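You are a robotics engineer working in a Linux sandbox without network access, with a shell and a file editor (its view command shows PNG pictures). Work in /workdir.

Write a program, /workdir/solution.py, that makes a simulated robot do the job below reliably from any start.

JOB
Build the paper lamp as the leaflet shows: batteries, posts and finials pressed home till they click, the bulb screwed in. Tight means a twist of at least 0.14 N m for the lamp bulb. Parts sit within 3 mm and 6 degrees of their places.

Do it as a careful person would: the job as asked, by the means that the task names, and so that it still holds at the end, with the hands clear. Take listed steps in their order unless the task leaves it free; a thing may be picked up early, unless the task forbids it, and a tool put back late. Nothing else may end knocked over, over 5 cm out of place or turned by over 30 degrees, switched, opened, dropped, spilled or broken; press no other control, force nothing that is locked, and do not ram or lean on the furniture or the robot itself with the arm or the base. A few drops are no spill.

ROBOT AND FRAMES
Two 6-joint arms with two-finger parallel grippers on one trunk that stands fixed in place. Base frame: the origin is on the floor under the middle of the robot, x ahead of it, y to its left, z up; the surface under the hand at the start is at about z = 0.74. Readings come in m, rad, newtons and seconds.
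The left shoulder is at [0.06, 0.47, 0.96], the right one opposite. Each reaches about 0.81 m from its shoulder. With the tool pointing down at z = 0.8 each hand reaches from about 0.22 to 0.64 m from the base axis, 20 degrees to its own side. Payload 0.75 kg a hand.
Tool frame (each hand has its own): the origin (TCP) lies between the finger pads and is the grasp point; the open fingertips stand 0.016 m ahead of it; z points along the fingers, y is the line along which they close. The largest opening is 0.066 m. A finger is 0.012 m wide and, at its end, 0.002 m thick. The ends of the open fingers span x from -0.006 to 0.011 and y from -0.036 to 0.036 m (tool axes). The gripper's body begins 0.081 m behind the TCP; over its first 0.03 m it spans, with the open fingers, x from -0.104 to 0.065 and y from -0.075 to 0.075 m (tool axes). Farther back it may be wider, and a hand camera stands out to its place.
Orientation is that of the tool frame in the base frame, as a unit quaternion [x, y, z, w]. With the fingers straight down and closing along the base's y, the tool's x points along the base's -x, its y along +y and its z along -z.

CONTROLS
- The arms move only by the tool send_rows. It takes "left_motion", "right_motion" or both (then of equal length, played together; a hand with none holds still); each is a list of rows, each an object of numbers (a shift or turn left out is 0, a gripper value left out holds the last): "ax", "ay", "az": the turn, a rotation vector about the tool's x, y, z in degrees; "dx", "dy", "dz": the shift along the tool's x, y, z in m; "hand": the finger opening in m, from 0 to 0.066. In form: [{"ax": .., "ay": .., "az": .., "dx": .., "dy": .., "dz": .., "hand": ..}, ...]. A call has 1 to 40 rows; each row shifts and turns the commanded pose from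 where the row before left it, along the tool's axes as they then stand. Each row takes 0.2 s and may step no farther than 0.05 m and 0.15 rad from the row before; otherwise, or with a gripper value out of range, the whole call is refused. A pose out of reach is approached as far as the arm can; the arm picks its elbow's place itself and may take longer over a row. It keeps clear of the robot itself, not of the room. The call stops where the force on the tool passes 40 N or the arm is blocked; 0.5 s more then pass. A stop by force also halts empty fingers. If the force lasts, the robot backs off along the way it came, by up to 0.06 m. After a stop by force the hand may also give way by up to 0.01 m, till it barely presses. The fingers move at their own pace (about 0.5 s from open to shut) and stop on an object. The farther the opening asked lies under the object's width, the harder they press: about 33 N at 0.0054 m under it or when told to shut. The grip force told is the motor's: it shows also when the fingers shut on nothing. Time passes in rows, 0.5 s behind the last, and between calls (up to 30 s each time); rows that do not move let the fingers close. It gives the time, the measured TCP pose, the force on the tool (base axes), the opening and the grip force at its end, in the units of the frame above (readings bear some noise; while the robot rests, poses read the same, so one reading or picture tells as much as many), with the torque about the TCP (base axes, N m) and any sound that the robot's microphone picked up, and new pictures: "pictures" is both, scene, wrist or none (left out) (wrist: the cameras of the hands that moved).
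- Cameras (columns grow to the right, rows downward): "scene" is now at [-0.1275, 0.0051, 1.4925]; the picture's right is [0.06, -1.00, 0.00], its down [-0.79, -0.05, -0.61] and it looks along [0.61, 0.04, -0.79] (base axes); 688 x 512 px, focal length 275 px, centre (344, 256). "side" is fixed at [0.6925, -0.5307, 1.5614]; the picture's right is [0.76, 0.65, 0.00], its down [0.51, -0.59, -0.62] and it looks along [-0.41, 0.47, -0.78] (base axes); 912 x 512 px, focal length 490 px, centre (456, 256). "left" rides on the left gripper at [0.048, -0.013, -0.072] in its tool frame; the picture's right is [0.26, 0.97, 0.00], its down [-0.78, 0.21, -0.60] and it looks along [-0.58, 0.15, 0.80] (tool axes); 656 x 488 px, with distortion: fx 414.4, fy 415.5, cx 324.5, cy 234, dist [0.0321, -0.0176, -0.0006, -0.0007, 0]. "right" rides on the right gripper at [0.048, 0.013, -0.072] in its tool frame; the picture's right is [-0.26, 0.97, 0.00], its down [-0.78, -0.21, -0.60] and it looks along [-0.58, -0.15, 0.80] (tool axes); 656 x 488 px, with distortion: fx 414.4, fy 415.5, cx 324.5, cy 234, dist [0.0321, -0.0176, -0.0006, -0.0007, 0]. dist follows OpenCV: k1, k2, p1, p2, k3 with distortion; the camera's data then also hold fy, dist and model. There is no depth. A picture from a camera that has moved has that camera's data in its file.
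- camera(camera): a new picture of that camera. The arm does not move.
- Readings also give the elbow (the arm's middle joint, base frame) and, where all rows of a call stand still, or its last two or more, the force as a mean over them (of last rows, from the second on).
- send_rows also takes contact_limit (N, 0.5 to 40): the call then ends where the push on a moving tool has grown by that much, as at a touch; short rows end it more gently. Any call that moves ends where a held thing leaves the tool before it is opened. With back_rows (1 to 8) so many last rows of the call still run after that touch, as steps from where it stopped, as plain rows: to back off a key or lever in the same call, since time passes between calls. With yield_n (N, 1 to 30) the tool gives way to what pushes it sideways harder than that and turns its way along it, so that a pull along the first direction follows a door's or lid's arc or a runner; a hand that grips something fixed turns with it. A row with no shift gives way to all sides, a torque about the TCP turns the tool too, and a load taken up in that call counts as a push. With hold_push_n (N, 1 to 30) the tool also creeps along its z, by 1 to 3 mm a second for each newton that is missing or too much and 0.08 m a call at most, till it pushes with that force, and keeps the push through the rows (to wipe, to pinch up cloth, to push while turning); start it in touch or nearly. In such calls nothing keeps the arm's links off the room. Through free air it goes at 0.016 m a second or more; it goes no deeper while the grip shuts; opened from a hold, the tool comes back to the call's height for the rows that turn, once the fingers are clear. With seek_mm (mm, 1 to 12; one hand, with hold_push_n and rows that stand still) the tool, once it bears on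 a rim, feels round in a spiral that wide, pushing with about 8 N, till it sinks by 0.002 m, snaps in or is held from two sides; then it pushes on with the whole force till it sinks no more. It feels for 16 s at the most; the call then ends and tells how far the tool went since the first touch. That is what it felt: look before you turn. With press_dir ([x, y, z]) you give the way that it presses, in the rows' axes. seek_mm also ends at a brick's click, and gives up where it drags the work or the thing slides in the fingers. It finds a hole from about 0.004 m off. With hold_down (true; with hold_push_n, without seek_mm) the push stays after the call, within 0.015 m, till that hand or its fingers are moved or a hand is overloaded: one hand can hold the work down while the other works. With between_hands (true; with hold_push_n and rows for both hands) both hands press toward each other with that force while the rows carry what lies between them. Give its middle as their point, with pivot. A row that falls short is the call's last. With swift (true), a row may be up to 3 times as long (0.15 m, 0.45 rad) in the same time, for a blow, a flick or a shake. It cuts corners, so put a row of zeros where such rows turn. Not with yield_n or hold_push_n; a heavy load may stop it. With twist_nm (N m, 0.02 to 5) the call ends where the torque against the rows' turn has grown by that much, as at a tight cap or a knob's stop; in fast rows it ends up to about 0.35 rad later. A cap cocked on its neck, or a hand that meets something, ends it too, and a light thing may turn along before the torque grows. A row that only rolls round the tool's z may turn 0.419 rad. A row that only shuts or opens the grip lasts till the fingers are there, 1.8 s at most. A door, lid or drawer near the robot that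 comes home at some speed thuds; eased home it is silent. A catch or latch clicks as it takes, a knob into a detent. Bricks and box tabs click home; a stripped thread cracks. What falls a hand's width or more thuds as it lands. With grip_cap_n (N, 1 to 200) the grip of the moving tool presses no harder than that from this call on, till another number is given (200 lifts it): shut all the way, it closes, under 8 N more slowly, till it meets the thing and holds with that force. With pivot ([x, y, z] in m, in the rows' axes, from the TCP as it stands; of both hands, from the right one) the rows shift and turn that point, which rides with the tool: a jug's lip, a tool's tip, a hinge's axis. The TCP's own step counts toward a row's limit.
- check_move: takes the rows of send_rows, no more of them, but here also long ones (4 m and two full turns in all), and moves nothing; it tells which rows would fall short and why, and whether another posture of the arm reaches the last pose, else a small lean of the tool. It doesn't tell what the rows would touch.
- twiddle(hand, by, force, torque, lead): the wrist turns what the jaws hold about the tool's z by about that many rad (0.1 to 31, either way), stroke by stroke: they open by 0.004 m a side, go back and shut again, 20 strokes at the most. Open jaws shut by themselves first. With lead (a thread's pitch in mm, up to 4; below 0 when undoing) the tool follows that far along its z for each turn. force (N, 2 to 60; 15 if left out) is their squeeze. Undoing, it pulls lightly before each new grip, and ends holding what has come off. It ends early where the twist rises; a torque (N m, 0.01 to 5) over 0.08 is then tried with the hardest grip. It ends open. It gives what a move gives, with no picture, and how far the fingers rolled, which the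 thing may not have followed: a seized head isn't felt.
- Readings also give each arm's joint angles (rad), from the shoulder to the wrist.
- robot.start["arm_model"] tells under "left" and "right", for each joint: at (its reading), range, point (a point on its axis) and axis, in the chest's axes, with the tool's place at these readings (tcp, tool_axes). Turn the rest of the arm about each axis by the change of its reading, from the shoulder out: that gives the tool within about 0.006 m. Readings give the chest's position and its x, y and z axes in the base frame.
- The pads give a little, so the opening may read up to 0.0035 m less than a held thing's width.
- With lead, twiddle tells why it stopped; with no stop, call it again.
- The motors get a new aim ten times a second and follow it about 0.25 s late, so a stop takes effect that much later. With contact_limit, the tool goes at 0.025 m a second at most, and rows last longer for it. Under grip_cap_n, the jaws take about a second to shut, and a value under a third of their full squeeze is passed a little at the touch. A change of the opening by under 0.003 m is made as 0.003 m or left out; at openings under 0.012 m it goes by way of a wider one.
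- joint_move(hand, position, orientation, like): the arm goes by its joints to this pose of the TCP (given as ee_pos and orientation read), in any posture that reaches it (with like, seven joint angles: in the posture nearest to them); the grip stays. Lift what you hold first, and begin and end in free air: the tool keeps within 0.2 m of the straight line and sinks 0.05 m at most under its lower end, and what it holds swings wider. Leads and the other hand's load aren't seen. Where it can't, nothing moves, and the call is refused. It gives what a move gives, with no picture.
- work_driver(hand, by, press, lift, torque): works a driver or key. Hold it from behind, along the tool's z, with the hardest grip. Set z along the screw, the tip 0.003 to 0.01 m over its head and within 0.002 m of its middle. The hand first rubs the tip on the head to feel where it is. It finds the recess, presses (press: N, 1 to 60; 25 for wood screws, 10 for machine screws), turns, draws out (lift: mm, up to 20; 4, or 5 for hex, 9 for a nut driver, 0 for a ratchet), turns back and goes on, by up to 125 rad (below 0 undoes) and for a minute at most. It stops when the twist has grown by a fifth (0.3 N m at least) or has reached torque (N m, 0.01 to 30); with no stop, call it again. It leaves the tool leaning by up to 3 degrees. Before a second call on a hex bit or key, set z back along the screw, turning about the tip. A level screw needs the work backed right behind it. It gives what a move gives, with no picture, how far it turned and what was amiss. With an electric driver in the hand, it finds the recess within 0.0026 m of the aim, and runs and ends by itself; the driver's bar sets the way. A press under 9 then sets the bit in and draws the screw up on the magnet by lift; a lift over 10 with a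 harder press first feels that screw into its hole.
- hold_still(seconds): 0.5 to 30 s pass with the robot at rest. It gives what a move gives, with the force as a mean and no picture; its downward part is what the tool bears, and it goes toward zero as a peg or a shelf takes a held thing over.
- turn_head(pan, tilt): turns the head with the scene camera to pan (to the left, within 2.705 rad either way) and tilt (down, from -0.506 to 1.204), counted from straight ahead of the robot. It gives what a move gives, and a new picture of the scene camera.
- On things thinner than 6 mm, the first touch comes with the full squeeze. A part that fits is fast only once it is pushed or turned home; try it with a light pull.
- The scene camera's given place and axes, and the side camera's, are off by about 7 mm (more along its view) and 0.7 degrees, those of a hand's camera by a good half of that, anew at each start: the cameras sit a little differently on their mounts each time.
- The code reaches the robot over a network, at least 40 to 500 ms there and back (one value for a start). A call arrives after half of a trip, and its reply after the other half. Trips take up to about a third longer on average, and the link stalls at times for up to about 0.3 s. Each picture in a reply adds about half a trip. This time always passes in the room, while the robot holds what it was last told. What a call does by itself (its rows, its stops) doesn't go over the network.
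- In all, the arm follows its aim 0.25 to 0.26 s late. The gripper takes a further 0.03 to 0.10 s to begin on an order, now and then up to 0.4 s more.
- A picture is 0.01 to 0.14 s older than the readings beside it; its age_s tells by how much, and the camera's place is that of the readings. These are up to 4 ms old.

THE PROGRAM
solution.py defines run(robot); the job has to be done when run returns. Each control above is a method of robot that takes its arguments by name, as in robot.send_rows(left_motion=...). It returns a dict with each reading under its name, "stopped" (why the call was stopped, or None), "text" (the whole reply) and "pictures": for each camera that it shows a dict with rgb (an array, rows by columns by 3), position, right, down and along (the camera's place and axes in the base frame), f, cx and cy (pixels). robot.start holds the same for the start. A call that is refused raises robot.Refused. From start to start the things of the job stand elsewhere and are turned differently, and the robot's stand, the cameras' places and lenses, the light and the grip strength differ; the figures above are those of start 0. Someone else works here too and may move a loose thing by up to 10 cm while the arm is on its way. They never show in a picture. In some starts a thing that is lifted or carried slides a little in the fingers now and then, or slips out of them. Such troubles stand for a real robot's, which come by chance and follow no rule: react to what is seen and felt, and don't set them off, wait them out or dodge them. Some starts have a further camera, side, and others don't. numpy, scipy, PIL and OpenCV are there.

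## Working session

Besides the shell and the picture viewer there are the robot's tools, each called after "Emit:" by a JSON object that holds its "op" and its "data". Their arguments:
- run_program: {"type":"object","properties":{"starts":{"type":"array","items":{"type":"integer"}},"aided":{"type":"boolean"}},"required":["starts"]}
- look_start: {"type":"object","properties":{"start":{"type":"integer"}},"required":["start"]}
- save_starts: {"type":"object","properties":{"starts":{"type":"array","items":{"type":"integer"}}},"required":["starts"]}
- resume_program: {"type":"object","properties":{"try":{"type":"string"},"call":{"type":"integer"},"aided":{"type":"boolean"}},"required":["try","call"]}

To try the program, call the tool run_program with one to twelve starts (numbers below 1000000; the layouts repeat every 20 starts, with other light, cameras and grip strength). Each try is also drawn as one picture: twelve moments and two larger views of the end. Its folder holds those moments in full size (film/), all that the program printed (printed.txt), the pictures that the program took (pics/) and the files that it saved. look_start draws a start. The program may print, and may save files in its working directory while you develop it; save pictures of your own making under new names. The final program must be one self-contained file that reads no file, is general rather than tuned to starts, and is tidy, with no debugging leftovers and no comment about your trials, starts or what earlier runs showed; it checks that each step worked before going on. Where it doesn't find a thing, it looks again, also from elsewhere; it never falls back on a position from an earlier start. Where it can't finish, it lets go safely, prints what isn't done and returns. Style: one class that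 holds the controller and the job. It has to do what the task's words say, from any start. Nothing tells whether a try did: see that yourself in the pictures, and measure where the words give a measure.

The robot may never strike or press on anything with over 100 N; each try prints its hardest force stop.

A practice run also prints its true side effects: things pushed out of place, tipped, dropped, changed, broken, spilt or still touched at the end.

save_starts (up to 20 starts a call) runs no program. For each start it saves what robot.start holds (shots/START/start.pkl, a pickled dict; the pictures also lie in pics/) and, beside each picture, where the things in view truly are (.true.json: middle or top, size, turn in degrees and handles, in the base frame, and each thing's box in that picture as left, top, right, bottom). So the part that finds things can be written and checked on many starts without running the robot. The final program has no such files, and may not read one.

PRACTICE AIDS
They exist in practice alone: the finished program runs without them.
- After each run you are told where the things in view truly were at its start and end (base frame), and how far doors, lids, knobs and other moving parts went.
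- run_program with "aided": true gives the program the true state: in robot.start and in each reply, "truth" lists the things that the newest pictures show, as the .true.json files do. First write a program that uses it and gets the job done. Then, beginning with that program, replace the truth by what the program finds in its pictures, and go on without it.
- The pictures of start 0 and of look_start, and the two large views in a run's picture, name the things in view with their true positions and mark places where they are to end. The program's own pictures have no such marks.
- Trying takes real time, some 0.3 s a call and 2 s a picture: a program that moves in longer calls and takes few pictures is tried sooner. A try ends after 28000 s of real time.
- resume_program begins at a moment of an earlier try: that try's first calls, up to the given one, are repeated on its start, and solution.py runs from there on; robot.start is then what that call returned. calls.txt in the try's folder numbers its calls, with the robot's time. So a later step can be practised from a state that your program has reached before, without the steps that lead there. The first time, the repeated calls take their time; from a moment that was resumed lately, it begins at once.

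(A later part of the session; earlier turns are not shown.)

```bash
cd /workdir && cat src/job.py | sed -n 1,420p
```

```text
    def park(self, arm):
        if np.abs(arm.joints - PARKED).max() > 0.1:
            self.travel(arm, PARKED)

    # ------------------------------------------------------------ planning

    @property
    def margin(self):
        """The room that a plan has to leave; less after each setback, till in the end a finger may brush past."""
        return 0.0025 * 0.7 ** self.setbacks - 0.0003 * max(self.setbacks - 7, 0)

    def best_pose(self, arm, poses, jaws, rise, things, margin):
        """Of these poses of the tool, the merit and number of the one where a part is best taken or left.

        After setbacks chance has a say, so that other ways get tried."""
        options, best = [], None
        skin = np.vstack([fingers_skin(jaws.opening), fingers_skin(jaws.width)])
        for number, T in enumerate(poses):
            stops = [self.joints_for(arm, T)]
            if slack(stops[0]) > 20 * margin:
                stops += [self.joints_for(arm, near) for near in (T @ shift(0, 0, -BACK), shift(0, 0, rise) @ T)]
                if min(map(slack, stops)) > 20 * margin and np.ptp(stops, axis=0).max() < 1.4:
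                    luck = self.rng.normal(0, 0.1 * self.setbacks)
                    options.append((min(*map(slack, stops), 0.4) / 0.4 + 0.2 * slack(stops[0]) + luck, number, stops))
        for ease, number, stops in sorted(options, key=lambda option: -option[0]):
            if best is not None and ease + 1 < best[0]:
                break
            fingers = moved(shift(*(0.0045 * poses[number][2, :3])), skin)
            room = min(self.clearance(arm, q, things, fingers) for q in stops)
            if room > margin and (best is None or ease + min(room / 0.008, 1) > best[0]):
                best = ease + min(room / 0.008, 1), number
        return best

    def picks(self, arm, kind, T, choice, things):
        """The grips out of the choice, each turned its best way, with which the arm can take a part that lies at T."""
        found = []
        for bonus, grip in choice:
            turned = [G for G in kind.ways @ grip if abs(T[2] @ G[:, 1]) < kind.askew and T[2] @ G[:, 2] < 0.2]
            poses = [T @ G for G in turned]
            best = self.best_pose(arm, poses, jaws_for(kind, grip), kind.lift, things, 0.8 * self.margin)
            if best is not None:
                found.append(Record(merit=best[0] + bonus, arm=arm, grip=turned[best[1]]))
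        return found

    def holds_on(self, part):
        """The ways in which the free hands can take a part."""
        things = self.surroundings(self.left, [part], other_arm=False)
        return [hold for arm in self.arms if arm.held is None
                for hold in self.picks(arm, part.model, placed(part), part.model.grips, things)]

    def ending(self, arm, part, grip, seat, margin):
        """How well the arm can seat a part that it holds so, turned which way, and how far it slides by itself."""
        kind, things = part.model, self.surroundings(arm, [part], other_arm=False)
        goals = seat @ kind.ways
        for slide in kind.slides:
            poses = [shift(0, 0, slide) @ self.base.T @ goal @ grip for goal in goals]
            best = self.best_pose(arm, poses, jaws_for(kind, grip), kind.hover + 0.02 - slide, things, margin)
            if best is not None:
                return Record(merit=best[0] - 50 * slide, goal=goals[best[1]], slide=slide)
        return None

    def plans(self, part, holds, seat, margin):
        """Ways to get a part to its seat from these holds, each with the step that follows the taking."""
        direct = [Record(merit=hold.merit + end.merit - 4 * hold.arm.stuck, part=part, hold=hold,
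                         step=partial(self.put_in, hold.arm, end.goal, end.slide))
                  for hold in holds for end in [self.ending(hold.arm, part, hold.grip, seat, margin)] if end]
        if not holds or any(plan.hold.arm.stuck < 2 for plan in direct):
            return direct
        ends = [Record(merit=bonus + end.merit, arm=arm, grip=grip)
                for arm in self.arms for bonus, grip in part.model.grips
                for end in [self.ending(arm, part, grip, seat, self.margin)] if end]
        holds, ends = (sorted(options, key=lambda option: -option.merit) for options in (holds, ends))
        if part.model.lays:
            return self.plan_rests(part, holds, ends) or direct
        return self.plan_passes(part, holds, ends, margin) or direct

    def resting_places(self, part):
        """Chance poses in which the part could rest on a free spot of the mat."""
        kind, things = part.model, self.surroundings(self.left, [part, self.fixtures[0]], other_arm=False)
        spots = [(x, y) for x in np.arange(-0.215, 0.07, 0.015) for y in np.arange(-0.37, 0.38, 0.015)
                 if gap(np.array([[x, y, 0.02, 0.0], [x, y, 0.04, 0.0]]), things, 0.15) > kind.radius + 0.01]
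        for _ in range(3000 * bool(spots)):
            R, height, _ = kind.rests[self.rng.integers(max(kind.lays, 1))]
            heart = pose(rz(self.rng.uniform(0, 2 * np.pi)) @ R, (*self.rng.choice(spots), height))
            yield heart @ shift(*-np.array(kind.heart))

    def layings(self, hold, kind, T, things):
        """The merit and the part's pose, if it can be laid down at T from this hold."""
        turn = np.arctan2(hold.grip[0, 1], hold.grip[1, 1]) if len(kind.ways) > 4 else 0
        puts = self.picks(hold.arm, kind, T, [(0, pose(rz(turn)) @ hold.grip)], things)
        return [(put.merit, T @ put.grip @ inverse(hold.grip)) for put in puts]

    def plan_rests(self, part, holds, ends):
        """Ways to lay the part down on the mat so that it can be taken anew with one of these grips."""
        kind, things, plans = part.model, self.surroundings(self.left, [part], other_arm=False), []
        for trial, T in enumerate(self.resting_places(part)):
            if len(plans) * trial > 1500:
                break
            hold = holds[int(len(holds) * self.rng.random() ** 2)]
            for merit, rest in self.layings(hold, kind, T, things):
                later = [pick.merit + end.merit for end in ends[:10]
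                         for pick in self.picks(end.arm, kind, T, [(0, end.grip)], things)]
                if later:
                    plans.append(Record(merit=(hold.merit + merit + max(later)) / 2 - 4, part=part, hold=hold,
                                        step=partial(self.lay_down, hold.arm, rest)))
        return plans

    def plan_passes(self, part, holds, ends, margin):
        """Ways to pass the part to the other hand, which takes it with one of these grips."""
        kind, things, plans = part.model, self.surroundings(self.left, [part], other_arm=False), []
        pairs = [(hold, end, grip) for hold in holds for end in ends if end.arm is not hold.arm
                 for grip in kind.ways @ end.grip]
        taker = np.vstack([fingers_skin(kind.opening), GRIPPER_SKIN])
        for hold, end, grip in sorted(pairs, key=lambda pair: -pair[0].merit - pair[1].merit):
            if hold.grip[:3, 2] @ grip[:3, 2] > 0.5:
                continue
            if gap(moved(grip, taker), obstacles(hand_boxes(hold.grip, kind.opening))) < 0.008 + margin:
                continue
            places = []
            for T in (pose(rz(turn), place) for place in MEETING_PLACES for turn in ALL_WAYS):
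                stops = [(arm, self.joints_for(arm, T @ G @ shift(0, 0, -back)))
                         for arm, G in ((hold.arm, hold.grip), (end.arm, grip)) for back in (0, BACK)]
                places.append((min(slack(q) for _, q in stops), T, stops))
            for ease, T, stops in sorted(places, key=lambda place: -place[0])[:12]:
                room = min(gap(moved(T, shell(kind.boxes, 0.02)), things),
                           *(self.clearance(arm, q, things, fingers_skin(kind.opening)) for arm, q in stops))
                if ease > 48 * self.margin and room > 0.02:
                    plans.append(Record(merit=hold.merit + end.merit + min(ease, 0.4) - 4, part=part, hold=hold,
                                        step=partial(self.pass_over, hold.arm, T, grip)))
                    break
            if len(plans) > 3:
                break
        return plans

    def panel_ease(self, T):
        """The joints' slack at the panel that is hardest to reach when the base lies at T."""
        return max(merit + min(slack(self.joints_for(arm, shift(0, 0, height) @ T @ PANEL.seats[0] @ way @ grip))
                               for height in (0, PANEL.hover))
                   for arm in self.arms for way in PANEL.ways for merit, grip in FAR_PANEL_GRIPS)

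    # ------------------------------------------------------------ finding

    def view(self, arm, spot, distance, heading, pitch):
        """Brings the arm's camera to look at a spot, as near to this direction as it gets."""
        wish = rz(heading) @ ry(pitch) @ [1, 0, 0]
        self.travel(arm, self.vantage(arm, [spot], distance, lambda along: 4 * along @ wish), OPEN)

    def visit(self, spot, pitch):
        """Brings a free hand near enough to look at a spot from a chance side, and tells which hand."""
        arm = self.left if spot[1] + self.rng.normal(0, 0.06) > 0 else self.right
        arm = arm if arm.held is None else self.other(arm)
        self.attempt(self.view, arm, spot, 0.25, self.rng.uniform(0, 2 * np.pi), pitch)
        return arm

    def survey(self):
        """Finds the kit and the loose parts, and learns the arms' errors on the way."""
        self.locate_kit()
        for arm in self.arms:
            self.attempt(self.park, arm)
        for arm in self.arms:
            for number, (x, y, distance, heading, pitch) in enumerate(SURVEY):
                self.attempt(self.view, arm, (x, -arm.side * y, 0.035), distance, arm.side * heading, pitch)
                if number == 0:
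                    self.measure_mount(arm)
                self.scan(arm)
            self.attempt(self.park, arm)
        for kind in self.wanted():
            self.search_for(kind)

    def search_for(self, kind, near=()):
        """Looks for a missing part, first at these places, then all over the mat from changing sides."""
        everywhere = [(x, y) for y in (0, -0.2, -0.38, 0.2, 0.36) for x in (-0.16, 0.02)]
        for x, y in [place[:2] for place in near] * 3 + everywhere * 2:
            if not among(kind, self.wanted()):
                break
            self.scan(self.visit((x, y, 0.02), 1.25))

    def find_again(self, part, seat):
        """Seeks a stray part: where it last rested or in its seat if it was over these, else anywhere."""
        kind, last = part.model, apply(placed(part), part.model.heart)
        part.astray, part.missed, part.parent = False, 0, None
        goal = self.base.T @ self.nearest_way(part, seat)
        for T, sunk in ((shift(0, 0, 0.003) @ goal, 0.004), (part.origin, 0.001)):
            heart = apply(T, kind.heart)
            for tilt in (0.02, 0.04, 0.08, 0.02) if np.hypot(*(heart - last)[:2]) < 0.05 else ():
                part.T = T
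                arm = self.visit(heart + [0, 0, 0.8 * kind.heart[2]], 0.8)
                self.doubt(part, variances(0.001, 0.001, sunk, tilt, tilt, 0.02))
                if self.borne_out(self.look(arm, focus=[part]), part, 0.55):
                    part.origin = part.T
                    return
        if kind is PANEL:
            part.astray = True
            raise RuntimeError('a panel is not in sight')
        self.parts = [other for other in self.parts if other is not part]
        self.search_for(kind, [last])

    def find_base(self, *poses):
        """Finds the base anew: at one of these poses, or else anywhere near."""
        doubt = variances(0.008, 0.008, 1e-4, 1e-4, 1e-4, 0.08)
        nearly = variances(0.002, 0.002, 2e-4, 0.001, 0.001, 0.02)
        for _ in range(3):
            chance = [self.base.T @ nudge(self.rng.normal(0, (0.05, 0.05, 0, 0, 0, 0.15))) for _ in range(60)]
            arm = self.visit(self.base.T[:3, 3], 1.1)
            self.loosen(self.base, variances(0.003, 0.003, 0, 0, 0, 0.04))
            result = self.pin_down([arm], self.base, [(0.6, T, doubt) for T in (*poses, *chance)], nearly)
            self.note('base', self.base.T[:3, 3], logm(self.base.T[:3, :3]))
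            if self.borne_out(result, self.base, 0.55):
                self.base.astray = False
                return
        raise RuntimeError('the base is not in sight')

    def see_held(self, arm, slide=0.0003, turn=0.005, alone=False):
        """Finds anew how the part lies in the jaws, allowing for a slight slide and turn, and for a sudden large one.

        A panel that is only seen edge on can't tell of a large one."""
        part, arms = arm.held, [arm] if alone else self.arms
        if self.has_dropped(arm):
            raise RuntimeError(f'the {part.model.name} slipped out of the jaws')
        self.loosen(part, self.pad_doubt(part, slide, turn))
        wide, pad = self.pad_doubt(part, 0.008, 0.25), shift(*PAD)
        rivals = [(0.75, part.T, self.pad_doubt(part, 0.004, 0.08)), (0.45, part.T, wide)]
        rivals += [(0.3, pad @ pose(ry(turn)) @ inverse(pad) @ part.T, wide) for turn in (0.5, -0.5, 1, -1, 1.5, -1.5)]
        eyes = np.array([(inverse(placed(part)) @ placed(seer.camera))[:3, 3] for seer in arms]) - part.model.heart
        if part.model is PANEL and (np.abs(eyes[:, 1]) < 0.35 * np.linalg.norm(eyes, axis=1)).all():
            rivals = []
        return self.pin_down(arms, part, rivals, self.pad_doubt(part, 0.001, 0.02, 0.0004, part.model.twist))

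    def observe(self, arm, marks):
        """Brings the other hand's camera to see these points from beside this hand, and looks at the held part."""
        kind, other, across = arm.held.model, self.other(arm), arm.tool.T[:3, 1]

        def liking(along):
            return 1.5 * abs(along @ across) - 2 * abs(along[2] + 0.45)

        self.relax(arm)
        for distance in (0.15 + kind.span, 0.26 + kind.span):
            with suppress(RuntimeError):
                self.travel(other, self.vantage(other, marks, distance, liking, [arm.held]), OPEN)
                break
        else:
            self.note('no observer')
            self.park(other)
        return self.see_held(arm, 0.002, 0.04)

    def inspect(self, arm):
        """Looks at the held part from the side, where it is."""
        arm.course = [arm.tool.T]
        self.observe(arm, apply(placed(arm.held), [arm.held.model.heart]))

    def watch(self, arm, goal):
        """Brings the other hand's camera to see the held part enter its seat."""
        kind = arm.held.model
        arm.course = [self.over(arm, goal, height) for height in np.arange(0, kind.hover, 0.04)]
        marks = [(x, 0, kind.entry + z) for x in (-kind.span, kind.span) for z in (0.002, 0.015)]
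        share, amount = support(self.observe(arm, apply(self.base.T @ goal, marks)), [self.base])
        self.note('base share', share, amount)
        if amount > 60 and share < 0.25:
            self.base.astray = True
            raise RuntimeError('the base is not where it was')

    def nearest_way(self, part, seat):
        R = (inverse(self.base.T) @ placed(part))[:3, :3]
        return max(seat @ part.model.ways, key=lambda goal: (goal[:3, :3] * R).sum())

    def misfit(self, part, seat):
        """How far the part is beside and above its seat, and its highest corner; its tilt; and if it is safely in."""
        kind, D = part.model, inverse(self.base.T @ self.nearest_way(part, seat)) @ placed(part)
        beside, above, corner = np.hypot(*D[:2, 3]), D[2, 3], D[2, 3] + kind.span * np.hypot(*D[2, :2])
        askew = np.arccos(min(D[2, 2], 1)) if len(kind.ways) > 4 else np.linalg.norm(logm(D[:3, :3]))
        self.note_misfit(kind, D)
        inside = corner < kind.secure and beside < 0.005 and askew < 0.2
        return Record(beside=beside, above=above, corner=corner, askew=askew, inside=inside)

    # ------------------------------------------------------------ handling

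    @staticmethod
    def has_dropped(arm):
        return arm.held is not None and arm.width < max(0.4 * arm.jaws.width, arm.jaws.width - 0.006)

    def shut(self, arm, jaws, harder=0.0):
        """Shuts the jaws, and tells whether a thing of the expected width is between them."""
        arm.jaws = jaws
        self.send(arm, [{'hand': 0.0}], grip_cap_n=jaws.squeeze + harder)
        self.note('closed', arm.width)
        return max(0.4 * jaws.width, jaws.width - 0.004) < arm.width < jaws.width + 0.003

    def grasp(self, arm, part, grip):
        """Comes up to the part, sees that it is there, and shuts the jaws on it."""
        kind, jaws, giver = part.model, jaws_for(part.model, grip), self.holder(part)
        self.travel(arm, self.joints_for(arm, placed(part) @ grip @ shift(0, 0, -BACK)), jaws.opening)
        for back in (BACK, 0.015):
            if back < BACK:
                self.glide(arm, placed(part) @ grip @ shift(0, 0, -back), rest=1)
            if giver:
                self.see_held(giver, 0.001, 0.02)
                continue
            if part.loose:
                self.loosen(part, self.resting_doubt(kind, part.T, 0.002, 0.04))
            elif back == BACK and not self.setbacks:
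                self.loosen(part, variances(kind.play))
            result = self.look(arm, focus=[part])
            mistakable = part.loose and among(kind, (FINIAL, POST, BULB))
            if mistakable and back == BACK and self.reconsider(result.sights[0].view, part):
                raise RuntimeError(f'the {kind.name} lies another way round than it seemed')
            if not self.borne_out(result, part, (0.4 if part.loose else 0.27) * 0.9 ** self.setbacks, if_hidden=True):
                part.astray = True
                raise RuntimeError(f'the {kind.name} is not where it was')
        self.settle(arm, placed(part) @ grip)
        self.note('at part', arm.name, (apply(arm.tool.T, PAD) - apply(placed(part) @ grip, PAD)) * 1e3)
        if not self.shut(arm, jaws):
            part.astray = not giver
            raise RuntimeError(f'the jaws missed the {kind.name}')

    def attach(self, arm, part, grip):
        """Enters a part as held. The jaws have centred it and squared it to the pads."""
        pad = shift(*PAD)
        error = offset(arm.tool.T @ pad, placed(part) @ grip @ pad) * [1, 0, 1, 0, 1, 0]
        part.T, part.parent, arm.held = pad @ nudge(error) @ inverse(grip @ pad), arm.tool, part
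        self.doubt(part, self.pad_doubt(part, 0.001, 0.02, 0.0004, part.model.twist))

    def let_go(self, arm):
        """Opens the jaws and draws the hand back along its fingers."""
        self.relax(arm, REST_FORCE * (arm.held is not None))
        self.send(arm, [{'hand': min(max(arm.jaws.opening, arm.width + 0.008), OPEN)}, {}])
        part, arm.held, arm.jaws, arm.course, arm.stuck = arm.held, None, None, [], 0
        if part is not None:
            part.T, part.parent, part.clicked = placed(part), None, self.clicked
            self.doubt(part, variances([0.0015] * 3, [0.02] * 3))
        self.attempt(self.glide, arm, arm.tool.T @ shift(0, 0, -BACK))

    def take(self, arm, part, grip):
        self.park(self.other(arm))
        self.grasp(arm, part, grip)
        part.origin, self.clicked = placed(part), False
        self.attach(arm, part, grip)

    def lift(self, arm):
        """Lifts the held part clear of what is round it. If it sticks, it is let go."""
        part, start = arm.held, arm.tool.T.copy()
        things, skin = self.surroundings(arm), moved(placed(part), shell(part.model.boxes, 0.012))
        height = next(height for height in np.arange(part.model.lift, 0.2, 0.01)
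                      if gap(moved(shift(0, 0, height), skin), things) > 0.003 or height > part.model.hover + 0.01)
        for goal in np.linspace(0, height, int(height / 0.02) + 2)[1:]:
            reply = self.glide(arm, shift(0, 0, goal) @ start, step=0.004, free=False)
            self.note('lift', goal, (arm.tool.T - start)[:3, 3] * 1e3, reply[arm.name + '_force'])
            if not self.has_dropped(arm) and (reply['stopped'] or arm.tool.T[2, 3] < start[2, 3] + goal - 0.009):
                self.glide(arm, start, step=0.004, free=False)
                self.let_go(arm)
                part.astray = True
                raise RuntimeError(f'the {part.model.name} sticks')
            if self.has_dropped(arm):
                break
        self.see_held(arm, 0.001, 0.03, alone=True)

    def lay_down(self, arm, rest):
        part = arm.held
        self.travel(arm, self.joints_for(arm, shift(0, 0, part.model.lift) @ rest @ inverse(part.T)))
        self.see_held(arm, 0.001, 0.03, alone=True)
        self.glide(arm, shift(0, 0, 0.008) @ rest @ inverse(part.T), free=False)
        self.glide(arm, shift(0, 0, -0.002) @ rest @ inverse(part.T), step=0.003, rest=1, free=False)
        self.let_go(arm)
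        part.T, part.origin, part.loose = rest, rest, True
        self.doubt(part, self.resting_doubt(part.model, rest, 0.003, 0.08))
        part.astray = not self.borne_out(self.look(arm, focus=[part]), part, 0.4)

    def pass_over(self, giver, place, grip):
        part, taker = giver.held, self.other(giver)
        self.travel(giver, self.joints_for(giver, place @ inverse(part.T)))
        self.inspect(giver)
        self.grasp(taker, part, grip)
        self.attach(taker, part, grip)
        giver.held = None
        self.let_go(giver)
        self.see_held(taker, 0.0005, 0.02)
        taker.course = [taker.tool.T]
        self.park(giver)

    def over(self, arm, goal, height):
        """The pose of the tool that holds its part this high over the goal; a round part keeps its turn."""
        D = shift(0, 0, height) @ self.base.T @ goal
        if len(arm.held.model.ways) > 4:
            D[:3, :3] = upright(placed(arm.held))[:3, :3]
        return D @ inverse(arm.held.T)

    def press(self, arm, force):
        """Presses the held part straight down for a moment, and sees where that has left it."""
        self.play(arm, [arm.joints] * 4, rest=2, force=np.linspace(0.25, 1, 4) * force, free=False, tries=1)
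        self.note('pressed', force, self.reply[arm.name + '_force'], self.reply[arm.name + '_wrist_torque'], self.clicked)
        self.relax(arm, REST_FORCE)
        self.loosen(self.base, variances(0.0005, 0.0005, 0, 0, 0, 0.004))
        self.see_held(arm, 0.0007, 0.02)

    def back_out(self, arm, goal, height):
        """Draws the held part straight up, till it is clear of the opening at this height."""
        self.note('RETRY')
        rise = height + 0.005 - min(self.misfit(arm.held, goal).above, height)
        self.glide(arm, shift(0, 0, rise) @ arm.tool.T, step=0.004, free=False)
        self.see_held(arm, 0.0007, 0.03)

    def thread(self, arm, goal, height, stray):
        """Lowers the held part through the opening that it meets at this height, and tells whether it went in."""
        part, aside = arm.held, shift(*self.rng.normal(0, stray, 2), 0)
        for _ in range(2):
            if self.misfit(part, goal).askew > 0.25:
                raise RuntimeError(f'the {part.model.name} has turned in the jaws')
            self.glide(arm, self.over(arm, goal, height + 0.007), step=0.005, rest=1)
            self.see_held(arm)
            if self.misfit(part, goal).beside < 0.0015:
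                break
        depth = np.clip(0.08 * height, 0.007, 0.012)
        stops = [aside @ self.over(arm, goal, height + way) for way in (0.0055, -depth)]
        self.glide(arm, *stops, step=0.002, rest=1, free=False)
        self.see_held(arm, 0.0007, 0.03)
        for force, least in ((5, -0.002), (9, 0.001)):
            fit = self.misfit(part, goal)
            if least < height - fit.corner < 0.005 and fit.beside < 0.003 and not self.clicked:
                self.press(arm, force)
        fit = self.misfit(part, goal)
```

```bash
cd /workdir && cat src/job.py | sed -n 420,745p
```

```text
        fit = self.misfit(part, goal)
        if self.clicked or (fit.corner < height - 0.004 and fit.beside < 0.004 and fit.askew < 0.15):
            return True
        self.back_out(arm, goal, height)
        return False

    def put_in(self, arm, goal, slide):
        """Brings the held part over its seat, threads it in and sends it home."""
        kind = arm.held.model
        above = shift(0, 0, kind.hover + 0.022) @ self.base.T @ goal
        self.travel(arm, self.joints_for(arm, above @ inverse(arm.held.T)))
        self.clicked = False
        self.watch(arm, goal)
        for height in sorted({kind.hover, kind.entry}, reverse=True):
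            if not any(self.thread(arm, goal, height, 0.0004 * attempt) for attempt in range(5)):
                raise RuntimeError(f'the {kind.name} does not go in')
        if kind is BULB:
            return self.let_go(arm)
        self.send_home(arm, goal, slide)

    def straighten(self, arm, goal):
        """Brings the pads back in line with the seat, if they drag the part aside in it."""
        part, pads = arm.held, apply(arm.tool.T, PAD)
        miss = (apply(self.base.T @ self.nearest_way(part, goal) @ inverse(placed(part)), pads) - pads) * [1, 1, 0]
        if np.linalg.norm(miss) > 0.002:
            self.note('STRAIGHTEN', miss * 1e3)
            self.glide(arm, shift(*miss) @ arm.tool.T, step=0.002, rest=1, free=False)

    def send_home(self, arm, goal, slide=0):
        """Lowers a part that has entered its seat to the bottom, presses it home, lets go and checks.

        A part that has clicked but still stands proud is pressed once more."""
        part, kind = arm.held, arm.held.model
        fit = self.misfit(part, goal)
        while fit.above > slide + (0.005 if kind.push else 0.002) and not self.clicked:
            step = min(fit.above - slide, 0.032)
            self.glide(arm, self.over(arm, goal, fit.above - step), step=0.004, rest=1, free=False)
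            self.see_held(arm, 0.0007, 0.02)
            before, fit = fit, self.misfit(part, goal)
            if before.above - fit.above < 0.5 * step or fit.beside > 0.005:
                break
        for force in np.array([1, 1.3, 1.6, 1.9]) * kind.push if kind.push else (4, 8):
            if not fit.inside or (self.clicked if kind.push else fit.above < 0.001 + 1.4 * slide):
                break
            if kind.push:
                self.straighten(arm, goal)
            self.press(arm, force)
            fit = self.misfit(part, goal)
        if self.clicked and fit.inside and fit.above > 0.001:
            self.note('EXTRA')
            self.straighten(arm, goal)
            self.press(arm, kind.push)
        if not self.clicked and not fit.inside:
            self.back_out(arm, goal, kind.hover)
            raise RuntimeError(f'the {kind.name} does not go down')
        self.let_go(arm)
        part.loose, part.origin, part.pushes = False, part.T, part.pushes + 1
        seated = variances([0.001] * 3, [0.01] * 3)
        result = self.pin_down(self.arms, part, [(0.85, self.base.T @ goal, seated)], seated)
        part.astray = not self.borne_out(result, part, 0.25)

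    def is_home(self, part, seat):
        fit = self.misfit(part, seat)
        if part.model is BULB or not fit.inside:
            return False
        if part.model.push:
            return part.clicked or (part.pushes > 1 and fit.above < 0.0008)
        return fit.above < 0.002 + 0.0003 * part.pushes and fit.beside < 0.003 and fit.askew < 0.08

    def fix(self, part, seat):
        """Enters a part as built in."""
        part.T, part.parent, part.done = self.nearest_way(part, seat), self.base, True
        self.doubt(part, variances([0.0003] * 3, [0.004] * 3))
        self.note('DONE', part.model.name)

    def swing(self, arm, T, bulb, width, margin, steps=18, aside=np.zeros(3)):
        """Joint readings that swing the tool from T clockwise round the socket, and a little aside, while it can."""
        things, path = self.surroundings(arm, [bulb], other_arm=False), []
        for step in range(steps):
            turn = self.base.T @ pose(rz(-SWING_STEP * step)) @ inverse(self.base.T)
            q = self.joints_for(arm, shift(*(aside * min(step / 4, 1))) @ turn @ T)
            if slack(q) < margin or self.clearance(arm, q, things, fingers_skin(width)) < 0.006:
                break
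            if path and np.abs(q - path[-1]).max() > 0.45:
                break
            path.append(q)
        return path

    def stroke(self, arm, bulb, steps, place):
        """Turns the bulb once, bearing down and drawing the base back to its place.

        Tells the twist at the end, the joints' friction and all."""
        aside = np.clip(place - self.base.T[:3, 3], -0.002, 0.002) * [1, 1, 0]
        path = self.swing(arm, arm.tool.T, bulb, BULB.width, 0.04, steps, aside)
        if len(path) < 4:
            raise RuntimeError('there is no room to turn the bulb')
        reply = self.play(arm, [arm.joints] * 2 + path, rest=3, force=5, free=False)
        bulb.T[2, 3] = max(bulb.T[2, 3] - THREAD_LEAD * SWING_STEP * len(path) / (2 * np.pi), BULB.seats[0][2, 3])
        torque = np.array(reply[arm.name + '_wrist_torque'])
        twist = torque @ (UP - forward(arm.side, arm.joints)[:3, 2]) / 2
        self.note('stroke', len(path), twist, reply[arm.name + '_force'], torque, arm.width, 'q2', min(q[2] for q in path), 'base', self.base.T[:2, 3], logm(self.base.T[:3, :3])[2])
        return None if reply['stopped'] else twist

    def screw_in(self, bulb, seat):
        """Turns the bulb stroke by stroke till the pads slip on it against a twist well beyond what is asked.

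        The first strokes tell the joints' friction. If the pads slip too early, they squeeze harder."""
        bulb.T, bulb.parent, bulb.loose = shift(0, 0, self.misfit(bulb, seat).above) @ seat, self.base, False
        starts = [(sum(min(q[2] / NEARLY_STRAIGHT, 1) for q in path) - 6 * np.hypot(*grip[:2, 2]), arm, grip)
                  for arm in self.arms for _, first in BULB_TURNING_GRIPS for grip in BULB.ways @ first
                  for path in [self.swing(arm, placed(bulb) @ grip, bulb, BULB.opening, 0.18)]]
        _, arm, grip = max(starts, key=lambda start: start[0] + self.rng.normal(0, self.setbacks))
        self.park(self.other(arm))
        self.doubt(bulb, variances(0.0005, 0.0005, 0.0015, 0.02, 0.02, 0.001))
        self.grasp(arm, bulb, grip)
        twists, tight, stalled, harder, place = [], 0, 0, 0.0, self.base.T[:3, 3]
        for _ in range(45):
            stalled += self.misfit(bulb, seat).above < 0.0006
            steps = 8 if tight or stalled else 18
            twist = self.stroke(arm, bulb, steps, place)
            self.relax(arm)
            self.send(arm, [{'hand': BULB.opening}])
            if twist is not None:
                twists.append(twist)
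                friction = min(np.median(twists[:5]), 0.18) if len(twists) > 3 else 0.15
                tight = tight + 1 if twist - friction > np.interp(stalled, (8, 20), (0.17, 0.08)) else 0
                start = self.base.T @ shift(*bulb.T[:3, 3]) @ grip
                self.play(arm, self.swing(arm, start, bulb, BULB.opening, 0.05, steps)[::-2] or [arm.joints], rest=1)
            self.loosen(self.base, variances(0.0015, 0.0015, 0, 0, 0, 0.03))
            self.loosen(bulb, variances(0, 0, 0.001, 0.003, 0.003, 0))
            self.look(arm, focus=[self.base, bulb])
            if tight >= 2 and self.misfit(bulb, seat).above < 0.0025 + 0.0005 * (tight - 2):
                self.let_go(arm)
                return self.fix(bulb, seat)
            self.settle(arm, self.base.T @ shift(*bulb.T[:3, 3]) @ grip)
            harder = min(harder + 2.5 * (stalled > 3 and not tight), 10)
            if not self.shut(arm, BULB, harder):
                bulb.astray = True
                raise RuntimeError('the jaws missed the bulb')
        raise RuntimeError('the bulb does not get tight')

    def base_way(self, goal):
        """The poses of the base as it is first slid and then turned to the goal."""
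        slid = pose(self.base.T[:3, :3], goal[:3, 3])
        return [self.base.T, slid, slid @ nudge(offset(slid, goal) / 2), goal]

    def better_place(self):
        """A pose near the base's first one that brings the far panel within easier reach, if there is need and room."""
        ease, now = self.panel_ease(self.base.T), logm(self.base.T[:3, :3])[2]
        self.note('ease', ease)
        if ease > 0.22:
            return None
        built = [part for part in self.parts if rides_on(part, self.base)]
        things = self.surroundings(self.left, built + self.fixtures[:1], other_arm=False)
        skin, goals = shell(BASE.boxes, 0.012), [(ease + 0.02, None)]
        for (x, y), turn in product(BASE_SHIFTS, np.arange(-4, 6) * 0.092):
            goal = pose(rz(turn), (x, y, self.base.T[2, 3]))
            room = min(gap(moved(T, skin), things) for T in self.base_way(goal)[1:])
            if room > 0.005:
                effort = np.linalg.norm((goal - self.base.T)[:2, 3]) + 0.1 * abs(turn - now)
                goals.append((min(self.panel_ease(goal), 0.32) - effort + 3 * min(room, 0.015) - 0.045, goal))
        return max(goals, key=lambda option: option[0])[1]

    def base_holds(self, goal):
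        """The ways to hold the base on its way. The arm bears it best with the elbow well bent and bending no more."""
        things = self.surroundings(self.left, [self.base], other_arm=False)
        empty = [arm for arm in self.arms if arm.held is None]
        for arm, grip in product(empty, [G for _, first in BASE.grips for G in BASE.ways @ first]):
            stops = np.array([self.joints_for(arm, T @ grip) for T in self.base_way(goal)])
            if min(map(slack, stops)) > 24 * self.margin and np.ptp(stops, axis=0).max() < 1.5:
                best = self.best_pose(arm, [self.base.T @ grip], BASE, 0.0, things, self.margin)
                if best is not None:
                    bending = np.maximum(np.diff(stops[1:, 2]) + 0.005, 0).sum()
                    yield Record(merit=best[0] + 3 * min(*stops[:, 2], 1.0) - 15 * bending, arm=arm, grip=grip)

    def make_room(self):
        """Shifts and turns the base a little while the far panel is out of easy reach."""
        for _ in range(3):
            goal = self.better_place()
            if goal is None:
                return
            self.note('ROOM', goal[:3, 3], logm(goal[:3, :3]), self.panel_ease(goal))
            hold = max(self.base_holds(goal), key=lambda hold: hold.merit, default=None)
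            if hold is None:
                raise RuntimeError('the base is out of reach')
            self.note('HOLD', hold.arm.name, hold.grip[:3, 2], *[self.joints_for(hold.arm, T @ hold.grip).round(2) for T in self.base_way(goal)])
            self.move_base(hold.arm, hold.grip, goal)

    def move_base(self, arm, grip, goal):
        """Takes the base by its socket, slides it, and turns it with most of its weight off the mat."""
        self.park(self.other(arm))
        self.grasp(arm, self.base, grip)
        way, up = self.base_way(goal), shift(0, 0, 0.003)
        _, slid, _, end = way @ inverse(self.base.T) @ arm.tool.T
        self.base.astray = True
        for T, pull in ((slid, 3), (up @ slid, 6), (up @ end, 6), (end, 0)):
            for _ in range(3):
                if not self.glide(arm, T, step=0.003, rest=2, force=-pull, free=False, tries=1)['stopped']:
                    break
            self.note('carried', (T - arm.tool.T)[:3, 3] * 1e3, logm(T[:3, :3] @ arm.tool.T[:3, :3].T), self.reply[arm.name + '_force'])
        self.base.T = goal
        self.let_go(arm)
        self.find_base(*way[::-1])

    # ------------------------------------------------------------ the job

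    def attempt(self, step, *arguments):
        """Does a step, and tells whether it went through."""
        try:
            step(*arguments)
            return True
        except (RuntimeError, ValueError, self.robot.Refused) as trouble:
            print(f'Setback: {trouble}.')
            self.note('SETBACK', trouble)
            return False

    def free_hands(self, seat=None):
        """Opens jaws that have nothing to carry."""
        for arm in self.arms:
            arm.course = []
            if self.has_dropped(arm):
                arm.held.astray = True
            if arm.jaws is not None:
                if arm.held is None or arm.held.astray or (seat is not None and self.misfit(arm.held, seat).inside):
                    self.let_go(arm)

    def advance(self, kind, seat):
        """Does the next step toward getting a part of this kind into the seat, from wherever things are."""
        self.free_hands(seat)
        for part in self.parts[1:]:
            if not part.done:
                self.loosen(part, 0.1 * variances(part.model.play))
        if self.base.astray:
            self.find_base()
        for part in [part for part in self.parts if part.astray]:
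            self.find_again(part, seat)
        spare = [part for part in self.parts if part.model is kind and not part.done]
        for arm in self.arms:
            if arm.held is not None:
                if kind is BULB and self.setbacks < 3:
                    self.make_room()
                return self.carry_on(arm, seat)
        for part in spare:
            if self.is_home(part, seat):
                return self.fix(part, seat)
            if self.misfit(part, seat).inside:
                return self.screw_in(part, seat) if kind is BULB else self.push_again(part, seat)
        plans = [plan for part in spare for plan in self.plans(part, self.holds_on(part), seat, self.margin)]
        if not plans:
            self.search_for(kind)
            for part in self.parts:
                part.astray = part.loose and self.setbacks in (2, 7) and (part.model is kind or self.setbacks > 2)
            raise RuntimeError(f'no {kind.name} is within reach')
        plan = max(plans, key=lambda plan: plan.merit)
        self.note('TAKE', kind.name, plan.part.T[:3, 3], plan.hold.arm.name, 'z', plan.hold.grip[:3, 2], 'at', apply(plan.hold.grip, PAD), plan.step.func.__name__, plan.merit)
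        self.take(plan.hold.arm, plan.part, plan.hold.grip)
        self.lift(plan.hold.arm)

    def carry_on(self, arm, seat):
        """Does the best next step with the part in the hand."""
        plans = self.plans(arm.held, [Record(merit=0, arm=arm, grip=inverse(arm.held.T))], seat, 0.0)
        arm.stuck += 1
        if not plans:
            self.inspect(arm)
            raise RuntimeError(f'no way leads on with the {arm.held.model.name}')
        plan = max(plans, key=lambda plan: plan.merit)
        self.note('STEP', plan.step.func.__name__, arm.name, plan.merit, plan.step.args[-1] if plan.step.func == self.put_in else '')
        plan.step()

    def push_again(self, part, seat):
        """Grips a part that is in its seat but not home and pushes it on; if that is no use, takes it out."""
        hold = max(self.holds_on(part), key=lambda hold: hold.merit, default=None)
        if hold is None:
            raise RuntimeError(f'the {part.model.name} is not home and cannot be gripped')
        self.note('AGAIN', part.model.name, part.pushes)
        goal, part.loose = self.nearest_way(part, seat), False
        self.take(hold.arm, part, hold.grip)
        if part.pushes > 2:
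            part.pushes = 0
            return self.lift(hold.arm)
        self.watch(hold.arm, goal)
        self.send_home(hold.arm, goal)

    def built(self, kind):
        return sum(part.model is kind and part.done for part in self.parts)

    def install(self, kind, number):
        self.setbacks = 0
        for _ in range(45):
            self.setbacks += not self.attempt(self.advance, kind, kind.seats[number])
            if self.built(kind) > number:
                return
            if self.setbacks > 12:
                break
        raise RuntimeError(f'{kind.name} {number + 1} could not be put in')

    def put_away(self, arm):
        """Lays the held part back where it came from, or else on a free spot of the mat."""
        part, hold = arm.held, Record(arm=arm, grip=inverse(arm.held.T))
        things = self.surroundings(arm, other_arm=False)
        for T in [part.origin, *self.resting_places(part)]:
            for _, rest in self.layings(hold, part.model, T, things):
                if self.attempt(self.lay_down, arm, rest) or arm.held is None or self.has_dropped(arm):
                    return

    def assemble(self):
        self.survey()
        self.attempt(self.make_room)
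        for kind in STEPS:
            for number in range(len(kind.seats)):
                self.install(kind, number)

    def build(self):
        """Does the job, and leaves the hands empty and clear."""
        finished = self.attempt(self.assemble)
        self.attempt(self.free_hands)
        for arm in self.arms:
            if arm.held is not None:
                self.attempt(self.put_away, arm)
        self.attempt(self.free_hands)
        for arm in self.arms:
            if self.base is not None:
                self.attempt(self.park, arm)
        missing = {kind.name: len(kind.seats) - self.built(kind) for kind in STEPS}
        listed = ', '.join(f'{count} x {name}' for name, count in missing.items() if count)
        print('The lamp is built.' if finished else f'Not put in: {listed}.')
```

```bash
cd /workdir && grep -n "def doubt" -A14 src/core.py; grep -n "def loosen" -A10 src/core.py; grep -n "def variances" -A8 src/*.py | head -30; grep -n "def look" -A40 src/core.py; grep -n "def pin_down" -A40 src/core.py; grep -n "^PANEL" -A14 src/model.py; ls runs 2>/dev/null | tail -5; ls
```

```text
58:    def doubt(self, frame, covariance):
59-        """Forgets how well the place of a frame was known."""
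60-        if frame.slot is None:
61-            frame.slot = self.enlist(covariance)
62-            self.frames.append(frame)
63-        self.covariance[frame.slot] = self.covariance[:, frame.slot] = 0
64-        self.covariance[np.ix_(frame.slot, frame.slot)] = covariance + 1e-10 * np.eye(6)
65-
66-    def loosen(self, frame, covariance):
67-        """Allows for a frame having moved a little."""
68-        self.covariance[np.ix_(frame.slot, frame.slot)] += covariance
69-
70-    def make_arm(self, name):
71-        start, side = self.robot.start, SIDE[name]
72-        build = start['arm_model'][name]
66:    def loosen(self, frame, covariance):
67-        """Allows for a frame having moved a little."""
68-        self.covariance[np.ix_(frame.slot, frame.slot)] += covariance
69-
70-    def make_arm(self, name):
71-        start, side = self.robot.start, SIDE[name]
72-        build = start['arm_model'][name]
73-        shoulder = shift(*np.add(start['chest position'], build['point'][1]))
74-        read = pose(Rotation.from_quat(start[name + '_orientation']).as_matrix(), start[name + '_ee_pos'])
75-        read[:3, :3] = forward(side, np.delete(build['at'], 2))[:3, :3]
76-        mount = inverse(read) @ camera_pose(start['pictures'][name])
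src/kin.py:83:def variances(*sigmas):
src/kin.py-84-    return np.diag(np.hstack(sigmas) ** 2)
src/kin.py-85-
src/kin.py-86-
src/kin.py-87-# ---------------------------------------------------------------- the arms
src/kin.py-88-
src/kin.py-89-SIDE = {'left': -1.0, 'right': 1.0}
src/kin.py-90-UPPER_ARM, ELBOW_OFFSET, FOREARM, HAND = np.hypot(0.3, 0.06), np.arctan2(0.06, 0.3), 0.3, 0.1997
src/kin.py-91-LOWEST = np.array([-3.0, -1.7, 0.4, -2.95, 0.2, -2.99])
276:    def look(self, *arms, focus=()):
277-        return self.register([self.snap(arm) for arm in arms], focus)
278-
279-    @staticmethod
280-    def borne_out(result, part, least, if_hidden=False):
281-        share, amount = support(result, [part])
282-        return result.good and (share > least if amount > 6 else if_hidden)
283-
284-    def wanted(self):
285-        return [kind for kind, count in STOCK if sum(part.model is kind for part in self.parts) < count]
286-
287-    def landing(self, eye, ray):
288-        """Where a line of sight passes just over the base, the mat or the table, and the height of that ground."""
289-        for ground, middle, half in ((BASE_TOP, self.base.T, (0.076, 0.076)), (0.0, shift(-0.07, 0, 0), (0.17, 0.41))):
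290-            spot = eye + ray * (ground + 0.01 - eye[2]) / min(ray[2], -1e-6)
291-            if (np.abs(apply(inverse(middle), spot)[:2]) < half).all():
292-                return spot, ground
293-        return spot, TABLE_TOP
294-
295-    def balance(self, view):
296-        """Sets the view's white balance by the mat. Gives a grid of pixels, with the model's material and body."""
297-        grid = np.stack(np.meshgrid(*(np.arange(1.0, n - 1, 3) for n in view.size)), -1)
298-        shown = cast(view, self.scene(view)[1], grid.reshape(-1, 2))
299-        _, material, _, owner = (a.reshape(*grid.shape[:2], -1)[..., 0] for a in shown)
300-        mat = material == MATERIAL['mat']
301-        view.balance = np.median(sample(view.tone, grid)[mat], 0) if mat.sum() > 300 else None
302-        return grid, material, owner
303-
304-    def discover(self, view):
305-        """Seeks the missing parts in patches of their colour that the model does not explain."""
306-        C = placed(view.camera)
307-        for kind in self.wanted():
308-            grid, material, owner = self.balance(view)
309-            if view.balance is None:
310-                return
311-            on_base = (owner == len(self.fixtures)) & (material == MATERIAL['wood']) & (kind.colour != 'wood')
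312-            mask = unlikeness(view, grid).argmin(-1) == MATERIAL[kind.colour]
313-            mask &= on_base | np.isin(material, (MATERIAL['mat'], MATERIAL['table']))
314-            mask = cv2.morphologyEx(mask.astype(np.uint8), cv2.MORPH_OPEN, np.ones((2, 2), np.uint8), anchor=(0, 0))
315-            _, _, stats, middles = cv2.connectedComponentsWithStats(mask)
316-            for area, middle in sorted(zip(stats[1:, 4], middles[1:] * 3 + 2.5), key=lambda patch: -patch[0])[:12]:
242:    def pin_down(self, arms, part, rivals, nearly):
243-        """Fits a part to new pictures, and tries rival poses while that is poorly borne out.
244-
245-        A rival is the share that makes it needless, the pose and its doubt. One that wins is known nearly."""
246-        views = [self.snap(arm) for arm in arms]
247-        result = self.register(views, [part])
248-        scenes = [self.scene(view, [body for body in self.parts if rides_on(body, part)]) for view in views]
249-        for enough, T, doubt in rivals:
250-            share, amount = support(result, [part])
251-            if share > enough:
252-                break
253-            kept, part.T = part.T, T
254-            search([edges(*scene) for scene in scenes], [part], doubt, self.rng)
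255-            better, more = support(fit(scenes, [part], [T], doubt), [part])
256-            self.note('rival', share, amount, better, more, (offset(kept, part.T) * 1e3).round(1))
257-            if better > max(share + 0.1, 0.45) and more > 0.6 * amount:
258-                self.note('JUMP')
259-                self.doubt(part, nearly)
260-                result = self.register(views, [part])
261-            else:
262-                part.T = kept
263-        return result
264-
265-    def measure_mount(self, arm):
266-        """Finds how the camera sits on the hand from the outlines of the fingers at several openings."""
267-        scenes = []
268-        for width in (0.02, 0.04, OPEN):
269-            self.send(arm, [{'hand': width}])
270-            fingers = [node(one.T, arm.tool, one.model) for one in arm.fingers]
271-            scenes.append((self.snap(arm), fingers, fingers))
272-        for _ in range(4):
273-            if self.refit(scenes, [arm.camera], [(arm.camera, lambda body: True)], 0.7, (10, 6, 4, 2.5)).good:
274-                break
275-
276-    def look(self, *arms, focus=()):
277-        return self.register([self.snap(arm) for arm in arms], focus)
278-
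279-    @staticmethod
280-    def borne_out(result, part, least, if_hidden=False):
281-        share, amount = support(result, [part])
282-        return result.good and (share > least if amount > 6 else if_hidden)
22:PANEL_STANDS = [(-0.16, -0.15 - 0.06 * k) for k in range(4)]
23-RINGS = [(-0.155, 0.07, 0.013, 0.0075, 0.012), (-0.155, 0.015, 0.013, 0.0075, 0.012),
24-         (-0.155, -0.06, 0.015, 0.0072, 0.014)]
25-RAILS = [(0.0, 0.178), (0.0, 0.262)]
26-TABLE_TOP, BASE_TOP, SOCKET_TOP, PITCH = -0.008, 0.03, 0.045, 0.06
27-WELLS = [(0.038, 0.018), (0.038, -0.018)]
28-LYING, ALL_WAYS = ry(np.pi / 2), np.arange(24) * np.pi / 12
29-LEAFLET = pose(ry(0.45), (0.125, 0, 0))
30-PLATFORM = box(-0.132, 0, 0.616, 0.6, 1.4, 0.4, 0.02)
31-
32-GROUND = model('ground', [
33-    block(0.2, 0, 0.93, 1.1, -0.03, TABLE_TOP, 'table', traced=False),
34-    block(-0.07, 0, 0.34, 0.82, -0.014, 0, 'mat', spacing=0.004137),
35-], [box(0.2, 0, -0.1 + TABLE_TOP, 1.1, 1.6, 0.2), box(-0.07, 0, -0.05, 0.34, 0.82, 0.1),
36-    box(0, 0.6, 0.04, 0.5, 0.3, 0.1)])
--
81:PANEL = model('panel', [
82-    *(block(a * 0.0495, 0, 0.009, 0.005, 0, 0.134, 'wood') for a in (-1, 1)),
83-    *(block(0, 0, 0.104, 0.005, z, z + 0.0065, 'wood') for z in (0, 0.1275)),
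84-    block(0, 0, 0.1, 0.002, 0.004, 0.13, 'paper', traced=False),
85-], [box(0, 0, 0.067, 0.108, 0.005, 0.134)],
86-    play=[0.001, 0.0005, 0.0003, 0.02, 0.001, 0.004], heart=(0, 0, 0.067), radius=0.055,
87-    rests=[(np.eye(3), 0.067, [0])])
88-
89-BARS = [(0.0607, 0, 0.0306, 0.152), (-0.0607, 0, 0.0306, 0.152),
90-        (0, 0.0607, 0.152, 0.0306), (0, -0.0607, 0.152, 0.0306)]
91-FRAME = model('frame', [
92-    *(block(*bar, 0, 0.012, 'wood') for bar in BARS),
93-    *(lathe(x, y, [(0.0047, 0.006), (0.0047, 0.012 + FLUSH)], 'hole', sides=16) for x, y in CORNERS * PITCH),
94-], [box(x, y, 0.006, sx, sy, 0.012) for x, y, sx, sy in BARS],
95-    play=[0.002, 0.002, 0.0002, 0.001, 0.001, 0.01], colour='wood', heart=(0, 0, 0.006), area=0.016, radius=0.108,
027_start513
027_start515
027_start517
027_start518
027_start519
ba.pkl
build.sh
lag.pkl
pics
runs
shots
solution.py
src
src_v1
src_v2
src_v3
src_v4
src_v5
src_v6
src_v7
start0
tools
v
```

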